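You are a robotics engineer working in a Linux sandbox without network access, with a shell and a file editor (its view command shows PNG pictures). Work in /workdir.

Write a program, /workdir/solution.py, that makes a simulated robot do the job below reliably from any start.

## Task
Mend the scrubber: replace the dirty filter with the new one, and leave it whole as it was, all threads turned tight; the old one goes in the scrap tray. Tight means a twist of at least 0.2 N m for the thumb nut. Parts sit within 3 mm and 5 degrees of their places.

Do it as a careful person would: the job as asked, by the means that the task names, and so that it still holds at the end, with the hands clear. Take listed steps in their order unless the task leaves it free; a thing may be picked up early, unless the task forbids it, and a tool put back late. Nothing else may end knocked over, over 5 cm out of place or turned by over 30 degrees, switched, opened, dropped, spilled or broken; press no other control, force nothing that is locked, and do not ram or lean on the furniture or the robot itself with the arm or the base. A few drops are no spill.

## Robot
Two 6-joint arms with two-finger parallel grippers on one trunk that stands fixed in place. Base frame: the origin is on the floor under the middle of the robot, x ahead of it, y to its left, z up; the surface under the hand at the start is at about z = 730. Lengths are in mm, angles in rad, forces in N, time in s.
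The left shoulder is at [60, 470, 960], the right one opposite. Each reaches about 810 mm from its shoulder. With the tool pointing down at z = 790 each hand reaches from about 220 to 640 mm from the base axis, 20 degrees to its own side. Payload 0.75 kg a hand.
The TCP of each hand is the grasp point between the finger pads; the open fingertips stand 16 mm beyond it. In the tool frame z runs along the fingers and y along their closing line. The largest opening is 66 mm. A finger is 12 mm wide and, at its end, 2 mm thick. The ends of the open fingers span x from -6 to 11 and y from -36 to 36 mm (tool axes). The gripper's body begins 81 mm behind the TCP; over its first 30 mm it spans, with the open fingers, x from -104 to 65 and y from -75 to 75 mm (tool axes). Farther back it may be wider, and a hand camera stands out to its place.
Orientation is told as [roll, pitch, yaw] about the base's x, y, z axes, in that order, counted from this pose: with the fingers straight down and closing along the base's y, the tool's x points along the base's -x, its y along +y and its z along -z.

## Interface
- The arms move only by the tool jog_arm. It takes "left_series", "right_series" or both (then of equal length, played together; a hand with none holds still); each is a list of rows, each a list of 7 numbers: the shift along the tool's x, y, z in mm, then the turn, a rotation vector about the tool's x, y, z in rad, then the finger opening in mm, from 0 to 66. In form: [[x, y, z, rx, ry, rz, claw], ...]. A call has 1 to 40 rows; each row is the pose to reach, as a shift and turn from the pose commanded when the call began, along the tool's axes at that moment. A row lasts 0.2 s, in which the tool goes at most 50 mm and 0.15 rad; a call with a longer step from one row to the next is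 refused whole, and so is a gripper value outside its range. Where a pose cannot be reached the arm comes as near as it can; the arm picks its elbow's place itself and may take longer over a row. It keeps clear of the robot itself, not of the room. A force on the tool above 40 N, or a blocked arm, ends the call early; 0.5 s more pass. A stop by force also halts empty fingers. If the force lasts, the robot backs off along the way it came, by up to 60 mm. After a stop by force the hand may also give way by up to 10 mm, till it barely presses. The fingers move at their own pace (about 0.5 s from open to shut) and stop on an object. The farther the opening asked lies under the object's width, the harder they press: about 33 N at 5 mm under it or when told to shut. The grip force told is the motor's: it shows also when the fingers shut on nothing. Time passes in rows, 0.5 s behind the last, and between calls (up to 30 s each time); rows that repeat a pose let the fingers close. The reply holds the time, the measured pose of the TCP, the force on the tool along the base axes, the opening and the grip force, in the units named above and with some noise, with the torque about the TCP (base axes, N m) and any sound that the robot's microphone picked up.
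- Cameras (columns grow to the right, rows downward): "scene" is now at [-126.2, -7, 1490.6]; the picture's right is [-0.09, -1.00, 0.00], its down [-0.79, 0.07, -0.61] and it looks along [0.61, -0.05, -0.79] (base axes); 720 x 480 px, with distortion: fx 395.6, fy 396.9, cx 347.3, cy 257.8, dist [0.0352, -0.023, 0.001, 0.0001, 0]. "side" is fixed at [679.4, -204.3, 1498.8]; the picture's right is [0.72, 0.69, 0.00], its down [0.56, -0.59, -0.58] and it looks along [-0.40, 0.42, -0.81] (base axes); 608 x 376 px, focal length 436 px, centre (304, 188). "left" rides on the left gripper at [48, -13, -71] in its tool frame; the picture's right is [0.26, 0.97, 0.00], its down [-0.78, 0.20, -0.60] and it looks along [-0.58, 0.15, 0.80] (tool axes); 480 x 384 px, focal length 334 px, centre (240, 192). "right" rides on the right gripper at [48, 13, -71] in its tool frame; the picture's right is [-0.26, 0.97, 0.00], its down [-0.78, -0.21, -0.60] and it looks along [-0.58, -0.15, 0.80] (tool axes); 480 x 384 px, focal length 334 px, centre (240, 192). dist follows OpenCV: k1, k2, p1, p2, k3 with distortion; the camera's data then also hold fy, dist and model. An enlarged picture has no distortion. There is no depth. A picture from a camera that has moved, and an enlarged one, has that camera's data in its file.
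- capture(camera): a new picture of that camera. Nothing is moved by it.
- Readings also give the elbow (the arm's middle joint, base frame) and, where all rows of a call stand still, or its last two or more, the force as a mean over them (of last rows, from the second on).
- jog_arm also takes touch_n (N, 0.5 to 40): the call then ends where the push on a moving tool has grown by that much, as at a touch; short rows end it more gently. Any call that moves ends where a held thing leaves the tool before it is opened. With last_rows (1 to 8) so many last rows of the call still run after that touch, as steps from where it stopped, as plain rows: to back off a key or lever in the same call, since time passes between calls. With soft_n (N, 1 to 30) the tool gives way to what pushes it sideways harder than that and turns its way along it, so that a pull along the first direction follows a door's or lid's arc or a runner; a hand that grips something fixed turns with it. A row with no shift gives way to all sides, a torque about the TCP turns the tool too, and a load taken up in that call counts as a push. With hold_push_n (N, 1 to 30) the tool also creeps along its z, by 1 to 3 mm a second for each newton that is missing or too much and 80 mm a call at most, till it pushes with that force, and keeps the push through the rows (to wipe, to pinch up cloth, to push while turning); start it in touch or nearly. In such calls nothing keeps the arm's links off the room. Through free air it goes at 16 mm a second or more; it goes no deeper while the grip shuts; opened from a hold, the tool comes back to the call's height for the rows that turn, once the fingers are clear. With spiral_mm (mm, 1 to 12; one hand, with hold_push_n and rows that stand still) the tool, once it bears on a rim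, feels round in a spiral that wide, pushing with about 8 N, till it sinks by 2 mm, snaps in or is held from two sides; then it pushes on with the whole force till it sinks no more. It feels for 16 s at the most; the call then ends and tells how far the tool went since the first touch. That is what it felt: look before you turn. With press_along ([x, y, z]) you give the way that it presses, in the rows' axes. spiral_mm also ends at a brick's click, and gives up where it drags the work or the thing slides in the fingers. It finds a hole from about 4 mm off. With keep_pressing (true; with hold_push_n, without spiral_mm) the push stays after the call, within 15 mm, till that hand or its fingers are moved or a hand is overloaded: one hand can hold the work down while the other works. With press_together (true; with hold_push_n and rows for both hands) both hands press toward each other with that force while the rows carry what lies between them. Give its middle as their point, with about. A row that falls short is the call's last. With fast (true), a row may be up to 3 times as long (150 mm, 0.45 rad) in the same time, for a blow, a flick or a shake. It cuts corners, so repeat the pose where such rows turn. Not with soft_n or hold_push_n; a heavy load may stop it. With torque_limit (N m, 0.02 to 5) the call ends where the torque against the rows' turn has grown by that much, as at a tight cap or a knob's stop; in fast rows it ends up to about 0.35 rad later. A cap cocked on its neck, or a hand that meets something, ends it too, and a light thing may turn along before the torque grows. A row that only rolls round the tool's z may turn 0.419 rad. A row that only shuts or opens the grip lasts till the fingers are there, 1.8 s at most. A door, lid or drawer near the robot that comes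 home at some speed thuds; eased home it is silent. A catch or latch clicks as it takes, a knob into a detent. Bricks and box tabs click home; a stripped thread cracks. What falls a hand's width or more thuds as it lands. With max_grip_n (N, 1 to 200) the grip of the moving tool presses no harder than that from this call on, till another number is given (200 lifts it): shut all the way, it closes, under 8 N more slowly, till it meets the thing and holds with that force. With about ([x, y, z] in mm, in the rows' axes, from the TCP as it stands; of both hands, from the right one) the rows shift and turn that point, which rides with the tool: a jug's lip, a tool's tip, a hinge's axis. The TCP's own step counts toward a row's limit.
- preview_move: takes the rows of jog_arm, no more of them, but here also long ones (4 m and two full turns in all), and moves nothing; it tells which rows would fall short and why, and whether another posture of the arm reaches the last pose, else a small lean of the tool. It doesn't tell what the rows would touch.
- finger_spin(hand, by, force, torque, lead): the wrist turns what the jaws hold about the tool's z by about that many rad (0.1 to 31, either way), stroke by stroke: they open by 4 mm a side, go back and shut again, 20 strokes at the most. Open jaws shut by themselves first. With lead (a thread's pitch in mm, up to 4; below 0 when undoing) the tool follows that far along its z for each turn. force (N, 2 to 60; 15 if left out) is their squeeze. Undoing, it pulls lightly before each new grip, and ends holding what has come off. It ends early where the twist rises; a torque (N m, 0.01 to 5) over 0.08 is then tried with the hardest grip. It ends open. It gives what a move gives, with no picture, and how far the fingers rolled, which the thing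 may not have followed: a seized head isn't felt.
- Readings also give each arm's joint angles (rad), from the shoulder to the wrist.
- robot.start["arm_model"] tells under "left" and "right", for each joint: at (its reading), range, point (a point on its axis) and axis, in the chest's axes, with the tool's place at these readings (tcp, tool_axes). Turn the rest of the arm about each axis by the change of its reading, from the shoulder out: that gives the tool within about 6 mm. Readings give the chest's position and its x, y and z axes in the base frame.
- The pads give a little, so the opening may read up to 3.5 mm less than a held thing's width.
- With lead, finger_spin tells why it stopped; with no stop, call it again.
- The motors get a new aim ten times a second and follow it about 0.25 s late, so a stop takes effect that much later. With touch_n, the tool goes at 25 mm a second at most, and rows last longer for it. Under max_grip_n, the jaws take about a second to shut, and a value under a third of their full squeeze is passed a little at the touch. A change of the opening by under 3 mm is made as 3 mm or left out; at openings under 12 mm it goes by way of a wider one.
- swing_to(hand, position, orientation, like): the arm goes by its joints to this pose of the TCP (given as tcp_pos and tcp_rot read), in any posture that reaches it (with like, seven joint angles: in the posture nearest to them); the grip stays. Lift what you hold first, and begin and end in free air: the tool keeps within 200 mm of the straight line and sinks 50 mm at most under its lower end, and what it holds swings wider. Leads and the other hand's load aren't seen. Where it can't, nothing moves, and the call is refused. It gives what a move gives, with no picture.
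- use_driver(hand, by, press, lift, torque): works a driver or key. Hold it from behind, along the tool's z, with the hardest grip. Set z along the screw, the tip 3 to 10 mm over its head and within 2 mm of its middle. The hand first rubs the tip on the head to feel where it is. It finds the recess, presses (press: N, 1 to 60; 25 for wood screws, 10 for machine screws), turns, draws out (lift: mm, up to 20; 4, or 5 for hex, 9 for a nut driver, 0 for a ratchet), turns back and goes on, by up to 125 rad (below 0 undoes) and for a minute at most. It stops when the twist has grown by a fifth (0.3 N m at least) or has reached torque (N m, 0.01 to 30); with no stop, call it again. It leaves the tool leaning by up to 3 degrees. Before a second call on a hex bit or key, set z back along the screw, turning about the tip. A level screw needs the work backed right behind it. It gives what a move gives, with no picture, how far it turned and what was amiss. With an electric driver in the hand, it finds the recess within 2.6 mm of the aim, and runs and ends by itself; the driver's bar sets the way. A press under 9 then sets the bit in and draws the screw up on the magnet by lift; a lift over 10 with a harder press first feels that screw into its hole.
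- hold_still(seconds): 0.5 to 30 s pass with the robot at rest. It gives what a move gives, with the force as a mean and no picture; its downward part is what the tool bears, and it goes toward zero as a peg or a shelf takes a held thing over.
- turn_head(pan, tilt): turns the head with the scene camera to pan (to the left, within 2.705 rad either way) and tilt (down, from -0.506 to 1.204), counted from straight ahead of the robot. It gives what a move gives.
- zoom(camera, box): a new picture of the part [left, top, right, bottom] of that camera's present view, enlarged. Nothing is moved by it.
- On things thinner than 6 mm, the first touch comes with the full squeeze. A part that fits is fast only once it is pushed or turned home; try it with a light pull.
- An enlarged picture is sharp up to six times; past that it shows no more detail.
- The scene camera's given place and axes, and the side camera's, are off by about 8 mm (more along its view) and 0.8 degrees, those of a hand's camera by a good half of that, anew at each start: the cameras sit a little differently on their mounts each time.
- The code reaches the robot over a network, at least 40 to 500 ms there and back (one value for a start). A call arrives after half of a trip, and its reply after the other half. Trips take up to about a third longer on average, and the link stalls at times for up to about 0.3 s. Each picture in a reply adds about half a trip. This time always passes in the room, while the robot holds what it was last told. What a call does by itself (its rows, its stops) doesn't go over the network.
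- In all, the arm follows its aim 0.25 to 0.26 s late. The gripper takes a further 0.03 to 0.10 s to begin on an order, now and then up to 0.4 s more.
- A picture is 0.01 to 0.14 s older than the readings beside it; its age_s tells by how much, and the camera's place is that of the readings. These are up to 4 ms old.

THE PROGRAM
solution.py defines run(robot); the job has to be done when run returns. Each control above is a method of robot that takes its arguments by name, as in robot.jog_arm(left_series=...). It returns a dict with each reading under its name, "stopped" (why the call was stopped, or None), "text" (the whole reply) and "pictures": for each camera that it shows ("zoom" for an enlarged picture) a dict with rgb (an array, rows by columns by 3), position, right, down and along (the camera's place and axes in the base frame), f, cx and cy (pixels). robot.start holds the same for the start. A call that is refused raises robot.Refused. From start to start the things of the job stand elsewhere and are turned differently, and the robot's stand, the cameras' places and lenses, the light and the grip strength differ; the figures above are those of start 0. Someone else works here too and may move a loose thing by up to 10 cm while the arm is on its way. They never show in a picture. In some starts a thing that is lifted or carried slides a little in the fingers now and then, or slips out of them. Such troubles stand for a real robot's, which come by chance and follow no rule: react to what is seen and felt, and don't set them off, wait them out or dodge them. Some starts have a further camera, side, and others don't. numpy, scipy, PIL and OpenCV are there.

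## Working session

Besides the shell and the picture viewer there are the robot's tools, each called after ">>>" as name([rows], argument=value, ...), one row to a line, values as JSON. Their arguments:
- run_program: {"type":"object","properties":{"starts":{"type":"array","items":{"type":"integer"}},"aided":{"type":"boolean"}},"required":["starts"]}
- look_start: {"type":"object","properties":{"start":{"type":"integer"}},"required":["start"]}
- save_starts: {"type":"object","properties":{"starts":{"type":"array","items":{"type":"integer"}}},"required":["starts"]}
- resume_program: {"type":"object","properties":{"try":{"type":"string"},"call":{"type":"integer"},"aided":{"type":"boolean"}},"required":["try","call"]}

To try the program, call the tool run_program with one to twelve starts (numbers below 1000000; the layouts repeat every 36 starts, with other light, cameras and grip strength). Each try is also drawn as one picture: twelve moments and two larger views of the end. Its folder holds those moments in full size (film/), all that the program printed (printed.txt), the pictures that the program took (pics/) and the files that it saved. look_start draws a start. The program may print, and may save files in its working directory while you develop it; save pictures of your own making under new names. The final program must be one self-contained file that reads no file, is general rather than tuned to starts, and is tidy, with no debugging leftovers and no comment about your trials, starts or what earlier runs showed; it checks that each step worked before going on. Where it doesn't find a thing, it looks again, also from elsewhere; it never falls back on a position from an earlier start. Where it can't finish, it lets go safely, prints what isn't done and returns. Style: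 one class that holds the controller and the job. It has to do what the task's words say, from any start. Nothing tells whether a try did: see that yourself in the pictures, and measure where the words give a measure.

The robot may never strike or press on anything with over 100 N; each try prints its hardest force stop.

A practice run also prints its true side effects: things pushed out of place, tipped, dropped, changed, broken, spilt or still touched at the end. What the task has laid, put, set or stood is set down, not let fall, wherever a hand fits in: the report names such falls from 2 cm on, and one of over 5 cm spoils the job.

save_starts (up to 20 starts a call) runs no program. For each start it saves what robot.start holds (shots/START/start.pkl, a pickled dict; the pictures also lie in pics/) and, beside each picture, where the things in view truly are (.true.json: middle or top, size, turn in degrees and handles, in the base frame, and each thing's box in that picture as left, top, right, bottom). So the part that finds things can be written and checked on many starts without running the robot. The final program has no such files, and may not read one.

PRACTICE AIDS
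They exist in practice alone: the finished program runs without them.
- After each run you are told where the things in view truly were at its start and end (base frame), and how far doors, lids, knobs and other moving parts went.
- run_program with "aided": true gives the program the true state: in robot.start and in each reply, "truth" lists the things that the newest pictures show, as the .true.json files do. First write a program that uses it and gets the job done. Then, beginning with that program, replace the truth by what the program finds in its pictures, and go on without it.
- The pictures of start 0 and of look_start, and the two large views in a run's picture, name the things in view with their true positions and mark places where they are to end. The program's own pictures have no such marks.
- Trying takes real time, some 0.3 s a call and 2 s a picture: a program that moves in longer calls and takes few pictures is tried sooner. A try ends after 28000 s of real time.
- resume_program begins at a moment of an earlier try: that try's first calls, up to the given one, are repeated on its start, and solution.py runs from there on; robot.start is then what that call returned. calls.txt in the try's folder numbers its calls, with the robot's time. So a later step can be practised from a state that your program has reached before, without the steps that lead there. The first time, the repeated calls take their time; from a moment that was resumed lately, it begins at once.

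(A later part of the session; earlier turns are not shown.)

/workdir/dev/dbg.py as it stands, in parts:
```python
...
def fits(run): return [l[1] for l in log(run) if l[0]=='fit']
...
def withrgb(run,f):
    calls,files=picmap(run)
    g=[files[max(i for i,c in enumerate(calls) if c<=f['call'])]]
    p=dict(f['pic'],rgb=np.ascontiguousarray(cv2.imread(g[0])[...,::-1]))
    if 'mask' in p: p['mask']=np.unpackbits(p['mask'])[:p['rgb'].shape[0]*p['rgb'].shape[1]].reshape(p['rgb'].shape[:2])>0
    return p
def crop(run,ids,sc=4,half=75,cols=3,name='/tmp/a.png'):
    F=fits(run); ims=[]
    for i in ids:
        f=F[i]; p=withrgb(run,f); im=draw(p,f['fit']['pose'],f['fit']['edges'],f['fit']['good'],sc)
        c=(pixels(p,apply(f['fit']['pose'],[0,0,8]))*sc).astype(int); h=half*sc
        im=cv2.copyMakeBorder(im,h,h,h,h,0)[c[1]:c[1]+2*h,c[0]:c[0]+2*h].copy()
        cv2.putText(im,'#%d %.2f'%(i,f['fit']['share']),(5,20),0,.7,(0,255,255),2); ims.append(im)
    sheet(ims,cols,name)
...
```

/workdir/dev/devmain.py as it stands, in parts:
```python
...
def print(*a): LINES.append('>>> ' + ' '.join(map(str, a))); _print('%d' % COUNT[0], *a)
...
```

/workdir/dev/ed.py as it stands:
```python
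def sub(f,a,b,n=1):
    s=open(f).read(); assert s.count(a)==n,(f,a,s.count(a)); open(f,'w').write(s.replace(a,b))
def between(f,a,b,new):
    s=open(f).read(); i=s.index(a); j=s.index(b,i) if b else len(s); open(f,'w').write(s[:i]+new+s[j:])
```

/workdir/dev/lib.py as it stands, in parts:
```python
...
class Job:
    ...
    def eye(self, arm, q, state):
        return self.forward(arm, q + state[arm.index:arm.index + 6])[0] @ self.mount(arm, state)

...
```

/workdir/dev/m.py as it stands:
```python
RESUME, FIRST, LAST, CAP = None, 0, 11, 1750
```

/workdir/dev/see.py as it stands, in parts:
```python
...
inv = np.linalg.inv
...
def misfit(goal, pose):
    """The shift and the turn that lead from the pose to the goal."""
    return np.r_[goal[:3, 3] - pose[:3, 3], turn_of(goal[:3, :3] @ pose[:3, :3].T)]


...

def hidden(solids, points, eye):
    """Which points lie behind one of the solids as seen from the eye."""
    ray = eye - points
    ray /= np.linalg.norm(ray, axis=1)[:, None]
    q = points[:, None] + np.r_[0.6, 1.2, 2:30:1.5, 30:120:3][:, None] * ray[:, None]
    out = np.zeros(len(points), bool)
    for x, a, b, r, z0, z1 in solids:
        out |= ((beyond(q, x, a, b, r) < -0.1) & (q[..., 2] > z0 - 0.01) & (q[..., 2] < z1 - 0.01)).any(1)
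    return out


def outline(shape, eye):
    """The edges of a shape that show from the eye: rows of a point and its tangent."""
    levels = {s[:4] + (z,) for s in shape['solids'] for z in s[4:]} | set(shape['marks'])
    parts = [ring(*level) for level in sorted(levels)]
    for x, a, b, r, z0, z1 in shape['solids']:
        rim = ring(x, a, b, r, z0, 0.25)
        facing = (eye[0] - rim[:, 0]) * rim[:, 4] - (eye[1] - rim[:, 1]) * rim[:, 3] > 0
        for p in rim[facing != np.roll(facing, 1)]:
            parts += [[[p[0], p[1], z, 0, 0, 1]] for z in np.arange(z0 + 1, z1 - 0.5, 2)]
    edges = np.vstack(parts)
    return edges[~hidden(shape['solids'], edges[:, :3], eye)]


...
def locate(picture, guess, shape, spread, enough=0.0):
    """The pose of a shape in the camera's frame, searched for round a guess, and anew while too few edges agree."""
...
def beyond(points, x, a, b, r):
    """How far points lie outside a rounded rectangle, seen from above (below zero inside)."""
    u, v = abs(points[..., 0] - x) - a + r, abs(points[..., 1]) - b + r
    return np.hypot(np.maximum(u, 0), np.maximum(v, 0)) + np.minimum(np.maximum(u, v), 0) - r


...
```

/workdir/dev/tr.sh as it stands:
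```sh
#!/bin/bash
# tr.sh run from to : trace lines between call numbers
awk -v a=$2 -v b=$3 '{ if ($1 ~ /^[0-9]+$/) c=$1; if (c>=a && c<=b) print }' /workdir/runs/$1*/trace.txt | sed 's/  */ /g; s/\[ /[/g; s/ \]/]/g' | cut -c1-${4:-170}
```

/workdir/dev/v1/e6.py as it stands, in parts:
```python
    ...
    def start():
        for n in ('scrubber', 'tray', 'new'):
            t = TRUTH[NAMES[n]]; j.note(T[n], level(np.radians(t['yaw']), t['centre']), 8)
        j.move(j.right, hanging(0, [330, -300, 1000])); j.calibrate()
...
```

```bash
cd /workdir/dev; python - <<'E'
from ed import *
between('see.py','def hidden(','def outline(','''def hidden(solids, edges, eye):
    """Which points of the edges lie behind one of the solids as seen from the eye; level edges also where they nearly do."""
    ray, steps = eye - edges[:, :3], np.r_[0.6, 1.2, 2:30:1.5, 30:120:3]
    ray /= np.linalg.norm(ray, axis=1)[:, None]
    q = edges[:, None, :3] + steps[:, None] * ray[:, None]
    out, margin = np.zeros(len(edges), bool), np.minimum(0.08 * steps, 1.2) * (1 - edges[:, 5:]) - 0.1
    for x, a, b, r, z0, z1 in solids:
        out |= ((beyond(q, x, a, b, r) < margin) & (q[..., 2] > z0 - 0.01) & (q[..., 2] < z1 - 0.01)).any(1)
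    return out


''')
sub('see.py',"edges[~hidden(shape['solids'], edges[:, :3], eye)]","edges[~hidden(shape['solids'], edges, eye)]")
E
./mk.sh m.py
cat > t11.py <<'E'
from dbg import *
import sys
for run in sys.argv[1:]:
    F=fits(run); A=[]
    for i,f in enumerate(F):
        if len(f['shape']['solids'])<3 or 'q' not in f['pic'] or f['call']<20: continue
        stance=tuple(f['spread'])==(5, 5, 5, 0.06, 0.05, 0.08)
        if not stance and i%4: continue
        p=withrgb(run,f); fit=locate(p,f['guess'],f['shape'],f['spread'],0.72 if stance else 0.6)
        off=lambda pose: misfit(inv(f['guess'])@pose,np.eye(4))*[1,1,1,57,57,57]
        A.append((stance,f['fit']['share'],fit.share))
        if stance and (np.hypot(*off(fit.pose)[3:5])>2 or np.hypot(*off(f['fit']['pose'])[3:5])>2): print(run,i,f['call'],'%.2f %.2f'%A[-1][1:],np.round(off(f['fit']['pose']),1),np.round(off(fit.pose),1))
    A=np.array(A)
    for s in (0,1):
        a=A[A[:,0]==s]
        if len(a): print(run,'stance' if s else 'sight',len(a),np.percentile(a[:,1],[0,10,50]),np.percentile(a[:,2],[0,10,50]))
E
(timeout 500 python t11.py 030_start142 030_start150 > /tmp/o1 &  timeout 500 python t11.py 030_start148 030_start151 > /tmp/o2; wait); cat /tmp/o1 /tmp/o2
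```

```text
030_start142 20 39 0.46 0.56 [ 2.9  0.1  1.1 -0.3 -2.1  1.3] [ 2.9  0.1  1.1 -0.3 -2.1  1.3]
030_start142 43 125 0.48 0.50 [ 2.1 -5.7 -0.3 -4.6 -1.   0.7] [ 2.   0.8  0.8  0.1 -0.8  0.6]
030_start142 52 136 0.62 0.62 [ 2.6 -0.3 -0.2 -2.8 -0.8  0.8] [ 2.5  3.8  0.1  0.4 -1.   1.1]
030_start142 59 167 0.67 0.57 [ 1.1 -5.8  2.3 -5.6 -0.6 -1.3] [ 0.9  1.   2.  -0.  -0.2 -1.1]
030_start142 60 167 0.67 0.57 [ 1.1 -5.8  2.3 -5.6 -0.6 -1.3] [ 0.9  1.   2.  -0.  -0.2 -1.1]
030_start142 65 173 0.57 0.58 [-0.5 -2.6  0.5 -3.3  0.7 -0.8] [ 1.7  1.3  1.3 -0.4 -0.5  0.5]
030_start142 67 176 0.67 0.54 [ 2.1 -6.9 -3.3 -5.2 -0.9 -0.7] [ 2.  -3.  -2.1 -2.7 -0.8 -0.6]
030_start142 73 182 0.66 0.57 [ 2.1 -5.4 -1.8 -4.3 -0.8 -0.9] [ 2.1 -2.9 -2.3 -2.7 -0.7 -0.8]
030_start142 75 185 0.66 0.55 [ 4.1 -7.2 -3.6 -5.1 -2.4 -0.9] [ 1.6 -2.4 -2.4 -2.  -0.7 -0.9]
030_start142 81 191 0.57 0.61 [ 2.1 -3.3 -1.4 -3.  -0.8 -0.8] [ 1.8  1.3  1.  -0.3 -0.6  0.1]
030_start142 83 194 0.66 0.56 [ 1.7 -8.4 -4.4 -5.3 -1.4 -1. ] [ 0.4 -3.3 -2.9 -2.  -0.5 -0.9]
030_start142 89 200 0.53 0.60 [ 1.6 -2.8 -1.3 -2.3 -0.8 -0.6] [ 1.4  1.1  1.6 -0.2 -0.4  0.5]
030_start142 91 203 0.67 0.57 [ 0.6 -6.9 -3.  -4.6 -0.8 -0.5] [ 0.5 -3.8 -2.  -2.5 -0.7 -0.4]
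030_start142 97 209 0.63 0.58 [ 1.1 -3.5 -0.1 -3.5 -0.7 -0.7] [ 1.   0.8  0.7 -0.3 -0.5  0.1]
030_start142 99 211 0.66 0.55 [ 2.5 -7.4 -3.4 -5.  -1.6 -0.8] [ 1.1 -2.5 -1.9 -1.9 -0.6 -0.8]
030_start142 105 217 0.53 0.57 [ 1.8 -2.4 -1.6 -2.1 -0.7 -0.6] [ 1.7  1.1  0.7 -0.2 -0.6  0. ]
030_start142 107 220 0.68 0.56 [-0.1 -9.5 -4.7 -5.6 -0.4 -0.8] [-0.3 -4.  -3.1 -2.1 -0.3 -0.7]
030_start142 114 226 0.67 0.58 [ 2.8 -6.9 -2.  -4.8 -1.8 -0.8] [ 0.9  0.1 -0.5 -0.2 -0.2 -0.7]
030_start142 116 230 0.65 0.56 [ 2.  -7.2 -3.3 -5.1 -1.3 -0.8] [ 1.2  0.5 -0.6 -0.  -0.5 -0.7]
030_start142 sight 12 [0.49 0.49 0.52] [0.55 0.55 0.58]
030_start142 stance 44 [0.46 0.53 0.61] [0.5  0.56 0.58]
030_start150 sight 18 [0.53 0.59 0.66] [0.53 0.57 0.65]
030_start150 stance 17 [0.52 0.53 0.62] [0.53 0.56 0.63]
030_start148 54 194 0.68 0.57 [  0.3 -10.    0.1  -7.7  -0.   -0.3] [ 0.1 -1.1 -0.2 -0.4 -0.  -0.3]
030_start148 55 194 0.68 0.57 [  0.3 -10.    0.1  -7.7  -0.   -0.3] [ 0.1 -1.1 -0.2 -0.4 -0.  -0.3]
030_start148 59 200 0.68 0.66 [ 0.4 -7.5  0.8 -6.1 -0.2  0. ] [-1.1 -0.7  0.1 -0.4  0.9 -0.1]
030_start148 76 244 0.64 0.59 [-2.5 -5.4  0.3 -5.2  2.2 -0.3] [ 0.3  0.8 -0.  -0.1  0.3 -0.2]
030_start148 185 534 0.57 0.59 [ 1.3 -0.8 -0.1  0.6 -1.3 -0.2] [ 2.1  0.   0.4  1.1 -1.9 -0. ]
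030_start148 sight 18 [0.54 0.56 0.63] [0.55 0.57 0.62]
030_start148 stance 26 [0.54 0.55 0.59] [0.55 0.56 0.59]
030_start151 57 223 0.70 0.70 [11.4  4.6  3.9  0.6 -3.5  5.1] [11.4  4.6  3.9  0.6 -3.5  5.1]
030_start151 58 227 0.70 0.73 [10.8  4.5  3.5  0.4 -3.2  5.1] [10.9  4.5  3.5  0.4 -3.2  5.1]
030_start151 59 245 0.72 0.74 [ 0.5  0.2  3.1 -0.1 -3.   0.2] [ 0.4  0.2  3.1 -0.1 -2.9  0.2]
030_start151 60 270 0.66 0.64 [ 1.1  0.   3.1  0.2 -3.5  0.2] [ 1.2  0.   2.8  0.3 -2.9  0.1]
030_start151 61 295 0.69 0.70 [-1.2 -0.6  2.5 -5.   0.3 -0.1] [-1.2 -0.6  2.5 -5.   0.4 -0.1]
030_start151 62 316 0.64 0.64 [ 2.  -1.6  3.9 -1.6 -3.1 -0.9] [ 2.  -1.6  3.9 -1.6 -3.1 -0.9]
030_start151 64 369 0.70 0.70 [ 1.2 -1.1  2.9 -1.2 -2.9 -1.9] [ 1.2 -1.1  2.9 -1.1 -2.9 -1.9]
030_start151 65 391 0.68 0.71 [ 2.3 -0.2  3.2  0.  -3.1 -0.2] [ 2.2 -0.2  3.2  0.  -3.  -0.2]
030_start151 198 890 0.28 0.29 [-19.2  -3.4   9.6  -8.7  14.3  -8.5] [-13.1   7.4   7.4  -1.9  11.4 -10.1]
030_start151 199 894 0.22 0.17 [  9.6  -4.3   0.   12.6   2.7 -17.8] [-12.9   2.3 -11.4  11.1   1.5  -0.9]
030_start151 201 896 0.24 0.17 [ 1.5  5.3  3.3 11.9  0.1 -9.1] [ 3.   1.1  2.9  9.3 -1.  -9.9]
030_start151 205 900 0.36 0.17 [ 33.5 -12.1   1.2  12.9   5.5 -17.5] [-10.8   4.2  -4.8  10.2  -2.9  -4.5]
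030_start151 207 902 0.20 0.18 [ 4.1 -6.7 11.4 -3.5 -1.5 -3. ] [ 5.6 -4.5  6.6 -2.9 -2.7 -1. ]
030_start151 211 906 0.24 0.15 [ 13.6  -5.6   0.7  13.    5.3 -17.5] [-11.5  -5.9  -3.9  10.2   1.1   0.4]
030_start151 213 908 0.15 0.17 [ 1.7  1.2  1.7  8.8 -0.6 -8. ] [ 5.7 -3.6  1.5  8.3 -3.5 -4.3]
030_start151 217 912 0.13 0.15 [-12.1  -0.3  -3.4  10.8   1.4  -0.4] [-3.5 -3.8 -5.3  9.1 -0.8 -1.2]
030_start151 219 914 0.25 0.15 [ 17.1  -2.5 -13.3  14.7  -5.6  -2.6] [ 4.3  3.   5.5 10.5 -2.1 -5.6]
030_start151 221 916 0.18 0.20 [ 1.  -2.8 -2.3 -0.7 -3.1  2.6] [-5.3  0.9  6.9  1.2 10.2  0.3]
030_start151 223 918 0.16 0.27 [-10.9  -4.9   6.8  12.2   0.8  -0. ] [-13.2   2.9 -10.3  11.7   2.   -0. ]
030_start151 225 920 0.17 0.16 [ 1.3  3.4 -2.   9.4  0.  -8.6] [ 1.9  1.3 -0.4  8.4 -1.2 -8.3]
030_start151 227 922 0.25 0.19 [-3.8  0.3  8.8  0.6  4.6  0.2] [-2.5 -9.5  8.1 -5.7  4.  -2.7]
030_start151 229 924 0.22 0.22 [-12.8  -3.    4.3  13.4   2.1   0. ] [-12.5  -4.7   5.8  12.6   2.2   0.8]
030_start151 231 926 0.16 0.18 [ 1.5  2.1 -0.4  9.1  0.2 -8.4] [ 3.9 -4.6 14.4 -0.8 -1.2 -0.7]
030_start151 235 930 0.39 0.17 [ 41.5 -14.5   0.1  12.2   0.7 -18. ] [-12.5   4.3 -12.2  11.8   1.5  -0.1]
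030_start151 237 932 0.16 0.15 [ 9.   3.9  0.2 10.2 -4.6 -6.8] [ 3.8  2.2 -1.8  9.4 -1.3 -8.5]
030_start151 239 934 0.26 0.21 [-3.7  0.3  8.9  0.6  4.6  0.3] [-2.6 -2.7 -2.6 -0.8  0.6  2.1]
030_start151 241 936 0.13 0.16 [-11.9  -0.7  -2.8  11.2   1.2   0.3] [ 3.8 -5.2  4.9 -4.5 -0.7 -3. ]
030_start151 243 938 0.25 0.15 [  9.    0.2   7.8  10.8  -1.2 -10.3] [ 4.1  5.8  2.4 11.7 -2.4 -1.1]
030_start151 247 942 0.13 0.18 [-12.9   0.4 -11.4  10.6   1.5  -0.7] [-12.4   4.2 -11.3  12.1   1.1   0.2]
030_start151 249 944 0.15 0.18 [ 5.1  6.3 -0.7 11.6 -3.  -1. ] [ 4.9 -3.9  7.9 -2.3 -2.3 -0.7]
030_start151 251 946 0.18 0.21 [-2.8 -2.7 -0.9 -0.8 -1.   1.8] [-3.5 -0.8  8.3  0.2  4.7 -0.6]
030_start151 253 948 0.15 0.22 [-12.7  -0.6 -10.6  11.    1.8  -0.6] [-11.5  -3.4   2.9  11.4   1.5   2.4]
030_start151 255 950 0.26 0.16 [ 1.4  4.8  7.9 12.7 -0.1 -9.7] [ 2.9 -0.8  4.3  9.4 -0.6 -7.9]
030_start151 257 952 0.25 0.19 [-3.5  0.3  9.3  0.4  4.2  0. ] [-3.7  0.5  6.1  0.5  9.9 -0.1]
030_start151 259 954 0.15 0.21 [-13.1  -0.9  -2.6  12.2   2.    0.1] [-12.2  -4.3   7.8   6.7   2.3  -1.7]
030_start151 261 956 0.17 0.17 [12.9  1.3  7.8 10.1 -5.1 -6.8] [ 4.2  0.1  3.8  8.8 -2.1 -8.7]
030_start151 263 958 0.21 0.18 [-10.3   3.8   5.5   2.   -4.8  -5.5] [-3.  -2.2 -3.2 -0.6  1.   2.2]
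030_start151 265 960 0.16 0.14 [  0.7  10.8  -2.3  13.7  -5.4 -17.2] [-11.4  -2.1  -5.1   9.6   0.9   1.1]
030_start151 267 962 0.17 0.15 [ 2.3  1.8 -2.1  8.8 -1.  -8.5] [ 1.8  1.   2.4  9.6 -0.3 -8.2]
030_start151 269 964 0.20 0.19 [-3.2 -0.4  8.7 -0.2  4.3 -0.7] [-2.7 -1.5  4.1 -0.7  0.6  0.6]
030_start151 271 966 0.14 0.19 [-12.1   0.1  -2.7  11.4   1.4  -0.4] [-12.2  -9.    5.7   9.8   1.7   0.4]
030_start151 273 968 0.16 0.16 [ 2.2  2.   4.8  9.8 -0.5 -9.2] [ 6.  -1.9  4.7  8.4 -4.1 -7. ]
030_start151 275 970 0.18 0.21 [-3.2 -2.5 -3.1 -0.6  1.3  2.2] [-3.2 -0.7  8.2  0.2  4.6 -0.4]
030_start151 277 972 0.18 0.16 [-10.5  -4.6   8.   12.3   0.4   1.1] [-11.3  -3.5   3.6  11.9   0.8   0.1]
030_start151 279 974 0.16 0.16 [ 3.9  0.7  3.8  9.1 -1.7 -8.5] [ 3.9 -2.4  2.3  8.3 -2.7 -6.6]
030_start151 sight 35 [0.15 0.24 0.65] [0.15 0.23 0.64]
030_start151 stance 60 [0.13 0.15 0.22] [0.14 0.15 0.19]
```

```bash
cd /workdir/runs; for d in 019* 020* 021* 022* 030*; do awk -v d=$d '/held thing left|SOUND thud/{p=4; if(!s[$1]++) printf "\n%s %s:", d, $1} p>0{ if($3=="TRUE"){$1="";$2="";$3=""; printf " %s |",$0}; if($1==">>>") printf " %s",substr($0,18); p--}' $d/trace.txt; done | cut -c1-230
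```

```text
019_start100 2297:  the left hand was stopped.    base 480,85,785,-90,0; fan 480,85,815,-90,0; cart 480,85,796,-90,0; new 480,85,776,89,0; nut 481,121,829,-90,0 |
019_start112 320:    nut 340,59,745,-172,0 |  the right nut slipped out of the hand.
019_start72 850:    base 382,85,786,-90,2; fan 382,85,816,-90,2; cart 382,85,797,-90,2; nut 383,121,831,-34,2 384,49,831,-41,2 |  the left hand was stopped.    base 381,85,785,-90,0; fan 380,85,815,-90,0; cart 380,85,796,-90,0; nu
019_start75 584:  the fan slipped out of the hand.
019_start75 1193:    nut 426,-30,748,153,168 |
020_start100 659:    base 476,85,789,-89,6; fan 473,85,818,-90,6; cart 474,86,800,91,6; new 476,86,780,91,6; nut 471,121,833,124,6 |  the left hand was stopped.    fan 475,85,818,-90,5; cart 476,86,799,91,5; nut 473,120,833,124,5 
020_start112 582:    base 426,39,792,-90,6; fan 424,41,821,-90,6; cart 426,40,803,-91,6; new 427,38,783,89,6; nut 423,78,833,109,6 |  the left hand was stopped.    base 430,35,785,-90,0; fan 431,35,815,-90,0; cart 431,35,796,-90,0
020_start112 600:    base 432,35,787,-90,2; fan 434,35,816,-90,2; cart 433,35,797,-91,2; new 432,35,777,89,2; nut 434,71,831,109,2 |  the left hand was stopped.    base 430,35,785,-90,0; fan 431,35,815,-90,0; cart 431,35,796,-91,0
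020_start112 762:    base 432,30,791,-90,6; fan 434,28,821,-90,6; cart 433,30,802,-91,6; new 432,31,782,89,6; nut 434,62,839,106,6 434,-10,832,-87,6 |  the left hand was stopped.    base 434,34,789,-89,5; fan 437,34,818,-90,5; car
020_start72 306:    fan 380,85,815,-89,0 |  the fan slipped out of the hand.
020_start72 446:    fan 286,89,756,-85,168; nut 289,115,747,-13,12 |  the fan slipped out of the hand.
020_start72 668:    base 392,84,793,-90,14; cart 395,83,803,-90,14; new 390,83,784,-90,14; nut 402,119,836,151,14 |  the left hand was stopped.    base 403,84,797,-90,26; cart 409,84,807,-90,26; new 400,83,789,-90,26; nut 423,120,
020_start75 497:    base 441,34,792,-90,13; fan 448,34,821,-90,13; cart 444,34,803,-90,13; new 439,33,783,-90,13; nut 452,70,841,9,13 |  the left hand was stopped.    base 451,34,796,-90,23; fan 463,34,823,-90,23; cart 456,34,806,
020_start75 586:    base 431,41,791,-83,0; fan 430,40,821,-83,0; cart 431,40,802,-83,0; new 430,40,782,-83,0; nut 427,76,835,83,0 |  the left hand was stopped.
020_start75 611:    base 425,45,792,-81,4; fan 423,43,821,-81,4; cart 424,44,802,-81,4; new 424,45,782,-81,4; nut 417,79,837,104,4 |  the left hand was stopped.    base 427,47,791,-82,0; fan 426,46,821,-82,0; cart 427,46,802,-82,0
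020_start75 635:    base 422,49,789,-74,4; fan 422,46,819,-73,4; cart 422,47,800,-73,4; new 421,48,780,-73,4; nut 413,80,836,124,4 |  the left hand was stopped.
020_start75 658:    base 420,39,793,-84,8; fan 416,36,823,-84,8; cart 419,38,804,-84,8; new 421,39,784,-84,8; nut 411,71,840,88,8 |  the left hand was stopped.    base 427,33,789,-86,4; fan 427,30,819,-86,4; cart 428,31,800,-86,4;
020_start79 559:    base 426,38,792,-90,7; fan 423,41,822,-90,7; cart 425,39,803,-91,7; new 427,38,783,89,7; nut 421,77,833,-138,7 |  the left hand was stopped.    base 427,35,789,-89,5; fan 425,35,818,-89,5; cart 426,34,799,-90,5
020_start81 185:    base 475,87,791,-90,6; fan 472,89,820,-89,6; cart 474,88,801,-89,6; old 476,87,781,-90,6; nut 470,52,837,166,6 |  the left hand was stopped.    base 480,87,789,-91,3; fan 481,88,818,-91,3; cart 481,87,799,-91,3
020_start85 624:    base 426,87,791,-90,6; fan 423,89,820,-90,6; cart 425,88,801,-90,6; new 426,86,782,-89,6; nut 422,125,833,120,6 |  the left hand was stopped.    base 427,85,788,-89,5; fan 424,85,818,-90,5; cart 426,85,799,-90,
020_start90 298:    fan 380,35,815,-90,0; cart 380,35,796,-90,0 |  the fan slipped out of the hand.
020_start90 815:    base 384,34,788,-90,4; fan 386,34,818,-90,4; cart 384,35,799,-90,4; new 383,35,779,90,4; nut 387,71,832,144,4 387,-1,832,176,4 |  the left hand was stopped.    base 388,35,791,-90,10; fan 393,34,820,-90,10; car
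020_start90 829:    base 384,29,794,-90,8; fan 386,25,823,-90,8; cart 384,28,805,-90,8; new 383,30,785,90,8; nut 387,59,842,144,8 387,-12,833,160,8 |  the left hand was stopped.    base 391,32,794,-90,13; fan 398,31,823,-90,13; ca
021_start110 270:    base 382,84,788,-90,3; fan 383,83,817,-90,3; cart 382,84,798,-90,3; old 381,84,778,-90,3; nut 384,48,837,100,3 |  the left hand was stopped.    base 380,85,785,-90,0; fan 379,84,815,-90,0; cart 379,84,796,-90,
021_start122 197:    fan 430,34,815,-91,0 |  the left hand was stopped.
021_start135 262:    nut 413,8,829,92,0 |  the left hand was stopped.
021_start140 181:    nut 430,-1,831,-148,0 |  the left hand was stopped.
021_start140 346:    base 430,36,785,-90,0; cart 430,36,796,-90,0 |  the cartridge slipped out of the hand.
021_start140 383:    old 429,35,776,-91,0 |  the dirty filter slipped out of the hand.
022_start123 332:    cart 430,35,796,-90,0 |  the cartridge slipped out of the hand.
022_start123 351:    cart 320,4,750,1,0 |  the cartridge slipped out of the hand.
022_start123 691:    nut 342,65,745,-22,0 |  the right nut slipped out of the hand.
022_start123 710:    nut 412,12,829,135,0 |  the right nut slipped out of the hand.
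022_start129 357:    new 296,-11,748,0,0 |  the new filter slipped out of the hand.
022_start129 735:    base 421,36,791,-90,11; fan 415,36,821,-90,11; cart 419,36,802,-90,11; new 422,36,782,-90,11; nut 413,72,835,107,11 413,0,835,105,11 |  the left hand was stopped.    base 430,36,785,-90,0; fan 430,36,815,-90,0
022_start139 385:    cart 266,179,750,0,0 |  the cartridge slipped out of the hand.
022_start139 478:    nut 255,116,745,-36,0 |  the left nut slipped out of the hand.
030_start148 239:    nut 416,8,832,-38,28 |  the left hand was stopped.    nut 412,9,829,-27,0 |
030_start148 409:    cart 313,119,750,-17,0 |  the cartridge slipped out of the hand.
030_start150 624:    nut 365,5,745,-21,180 |  the right nut slipped out of the hand.
030_start150 668:    nut 420,1,835,79,152 |  the right nut slipped out of the hand.
030_start153 643:    nut 480,49,835,85,0 |  the left hand was stopped.
030_start153 658:  the left hand was stopped.
```

```bash
cd /workdir/dev; python - <<'E'
from dbg import *
crop('030_start150',[183,184,185,186,187,192,193,208,209],sc=4,half=60)
E
```

```text
(no output)
```

View /tmp/a.png

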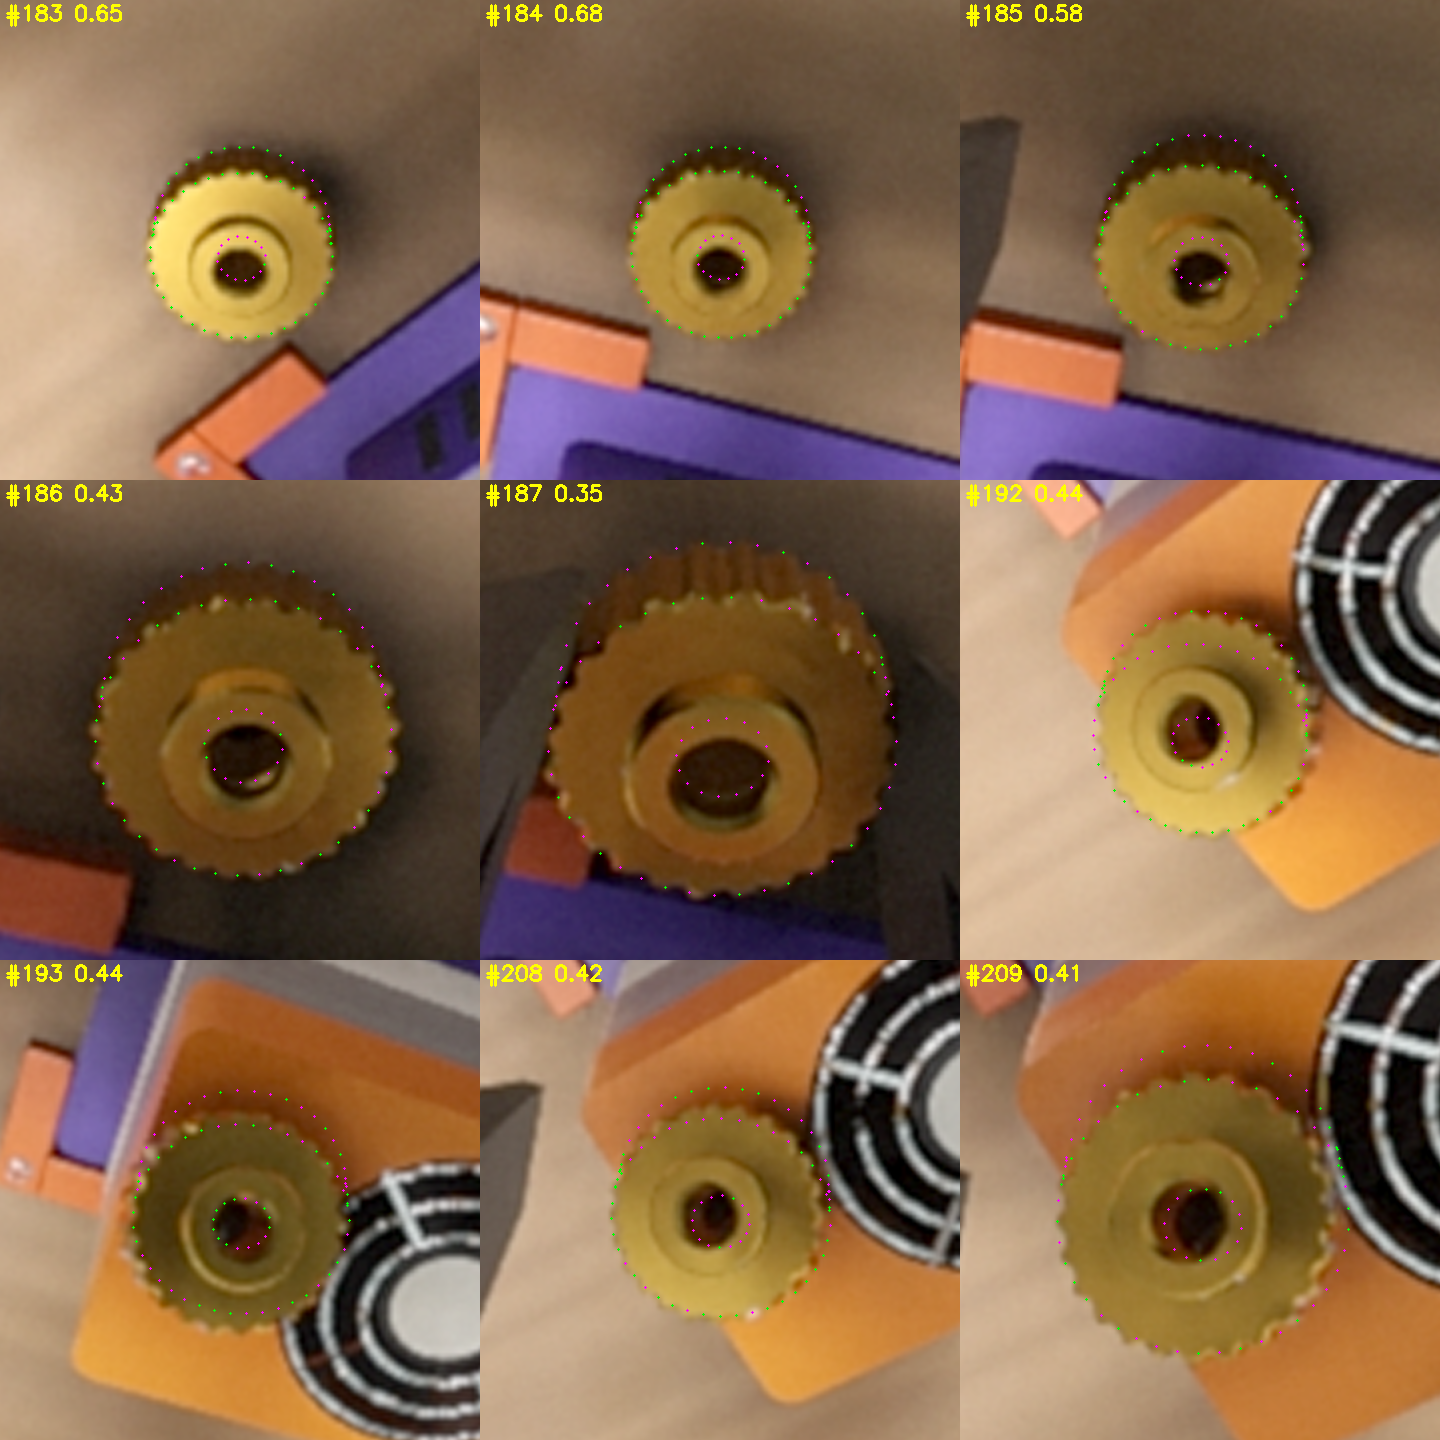

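```bash
cd /workdir/dev; ./tr.sh 020_start72 440 500 150 | head -50; ls ../runs/020_start72/pics | grep png | awk -F_ '$1>440 && $1<520' | tr '\n' ' '; python - <<'E'
import pickle,numpy as np
s=pickle.load(open('../shots/0/start.pkl','rb')); print(np.round(s['arm_model']['left']['range'],2))
E
```

```text
440 t737 settle 2 True [-0.7 1.2 1.9 0.6 0.4 -0.2]
441 t737 look left fan True #123 0.79 [0.8 -0.3 -0.5 0.2 0.7 0.2] [265. 266.1 740.3] y0 t0.0
442 t740 move [268.1 266.9 761.8] [-0.1 -0.9 1.3 -0.2 -0.1 0.1] [-3.0, 3.7, 2.8]
443 t741 roll J7 0.836 gap 52.9 33.1 F [-1.9, 1.6, 1.1] M -0.03 [268.5 266.4 762.]
444 t743 TRUE fan 265,265,765,0,0
444 t743 move [268.5 266.1 779.9] [-0.1 0.3 -3. 0.2 0. 0.] [0.6, 0.5, -5.2]
445 t743 hold fan True #124 0.76 [0.4 0.4 -0.9 -0. 0.4 -0.] [-0.1 -0. -0.8 -0.2 0.4 0.]
446 t748 STOP row 20 (left hand): the held thing left the tool
446 t748 TRUE fan 286,89,756,-85,168; nut 289,115,747,-13,12
>>> Trying again: the fan slipped out of the hand.
448 t753 move [377.3 82.8 909.1] [1.4 -1. 0. 0.1 -0.1 -0.2] [-0.6, -0.2, -4.2]
448 t753 ===== 8 fit the fan
451 t756 look left fan True #125 0.60 [-0.2 -8.2 -0.6 -3.5 -0.3 -0.3] [371.1 85.8 807.8] y-90 t3.5
453 t760 look left fan True #126 0.55 [-0.6 3.9 -7.1 -1.5 -0.1 -0.1] [374.6 86.3 800.5] y-91 t5.0
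453 t760 plan fan left 0 [-11. 0. 21.8] [374.6 86.3 800.5] y-91 t5.0
455 t765 look left fan True #127 0.59 [-4.8 4.3 -5.2 -0.2 0. -0.] [378.5 91.1 794.8] y-91 t5.2
457 t769 settle 2 True [-0. 0.7 -1.4 -0. -0.1 -0.2]
458 t769 look left fan True #128 0.62 [5.6 1.6 -1.9 4.2 0.4 0.2] [379.8 85.5 792.8] y-90 t0.0
459 t771 settle 1 True [-0.5 1.1 0.1 0. 0. 0.2]
460 t774 move [381.5 97.1 817.8] [-1.6 -0.7 -2.1 0.3 0.4 0.] [-0.5, -0.9, 2.0]
461 t775 settle 1 True [1.1 -0.6 1. -0.1 0.1 0.2]
462 t777 roll J7 -0.653 gap 52.9 33.2 F [-2.5, 4.4, 3.4] M -0.04 [379. 97.4 813.3]
463 t778 TRUE cart 379,85,808,-90,1
463 t778 move [378.5 98.2 825.9] [0.5 -0.8 2.4 -0.4 -0.3 -0.] [1.2, 0.7, -4.3]
464 t778 hold fan True #129 0.62 [-0.2 -0.8 -1. -0.3 0.1 0.6] [14.7 0.1 0.3 -0.4 -0. 0.7]
465 t780 TRUE cart 379,84,858,-90,0
466 t780 hold fan True #130 0.66 [0. 0. -0. -0.1 -0. -0.] [14.7 0.1 0.3 -0.4 -0. 0.7]
467 t782 TRUE cart 384,80,848,-90,2
468 t784 TRUE cart 380,84,844,-90,1
468 t784 settle 2 True [0.6 -1.1 1. -0.4 -0.2 0.3]
473 t790 settle 4 True [-0.2 -0.3 0.3 -0. 0.1 -0.2]
474 t793 TRUE cart 381,81,842,-90,1
474 t793 dab [-1.6 2.7 -5.8 1.1 0.6 -0.3] [-3.4, 3.8, 16.9] h 30.0
475 t794 lift 1 -1.4
476 t794 hold fan True #131 0.67 [-0.2 -0. -0.2 0.1 1.1 0.] [14.5 0.1 0.1 -0.3 1. 0.7]
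483 t804 TRUE cart 379,82,843,-90,0
489 t812 settle 12 False [0.1 0.5 -2.3 -0.1 -0.1 -0.1]
490 t814 dab [-0.8 1.6 -5.9 0.2 0.4 0.2] [-3.8, 3.9, 14.3] h 29.9
491 t816 TRUE cart 381,81,844,-90,1
491 t816 lift 1 -0.3
492 t816 hold fan True #132 0.68 [-0. 0. -0.1 0.1 0.2 -0.] [14.5 0.1 0.1 -0.2 1.3 0.7]
493 t818 settle 1 True [-0.2 2.1 -0.1 -0.6 -0.3 0.2]
494 t818 TRUE cart 381,84,844,-90,0
495 t820 TRUE cart 380,86,844,-90,1
498 t824 TRUE cart 382,84,844,-90,1
499 t825 TRUE cart 379,86,843,-90,0
451_left.png 455_left.png 457_left.png 460_left.png 466_left.png 468_left.png 481_left.png 486_left.png 488_left.png 491_left.png 495_left.png 501_left.png 503_left.png 505_left.png 509_left.png 515_left.png 517_left.png [[-3.05  3.05]
 [-1.82  1.22]
 [ 0.    0.  ]
 [ 0.03  3.11]
 [-3.05  3.05]
 [-1.83  2.2 ]
 [-3.05  3.05]]
```

```bash
cd /workdir/dev; ls; wc -l see.py cat.py ctl.py eye.py job.py devmain.py m.py; cat mk.sh; cat m.py
```

```text
an1.py
an2.py
an3.py
an4.py
an5.py
an6.py
an7.py
base.py
c2.py
c3.py
cat.py
col.py
creep.py
ctl.py
dbg.py
devmain.py
e1.py
e10.py
e2.py
e3.py
e4.py
e5.py
e6.py
e7.py
e8.py
e9.py
ecc.py
ed.py
eye.py
fing.py
job.py
kin.py
lib.py
m.py
mk.sh
old
p1.py
r.py
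raw.py
see.py
st.py
st2.py
t1.py
t10.py
t11.py
t2.py
t3.py
t4.py
t5.py
t6.py
t7.py
t8.py
t9.py
tr.sh
tw.py
v1
v2
v3
v4
v5
v6
v7
v8
vis.py
zs.py
  285 see.py
   57 cat.py
  310 ctl.py
  306 eye.py
  529 job.py
   98 devmain.py
    1 m.py
 1586 total
#!/bin/bash
cd /workdir/dev; cat see.py cat.py ctl.py eye.py job.py > lib.py; cat lib.py devmain.py $1 > ../solution.py; python -c "import ast;ast.parse(open('../solution.py').read())"
RESUME, FIRST, LAST, CAP = None, 0, 11, 1750
```

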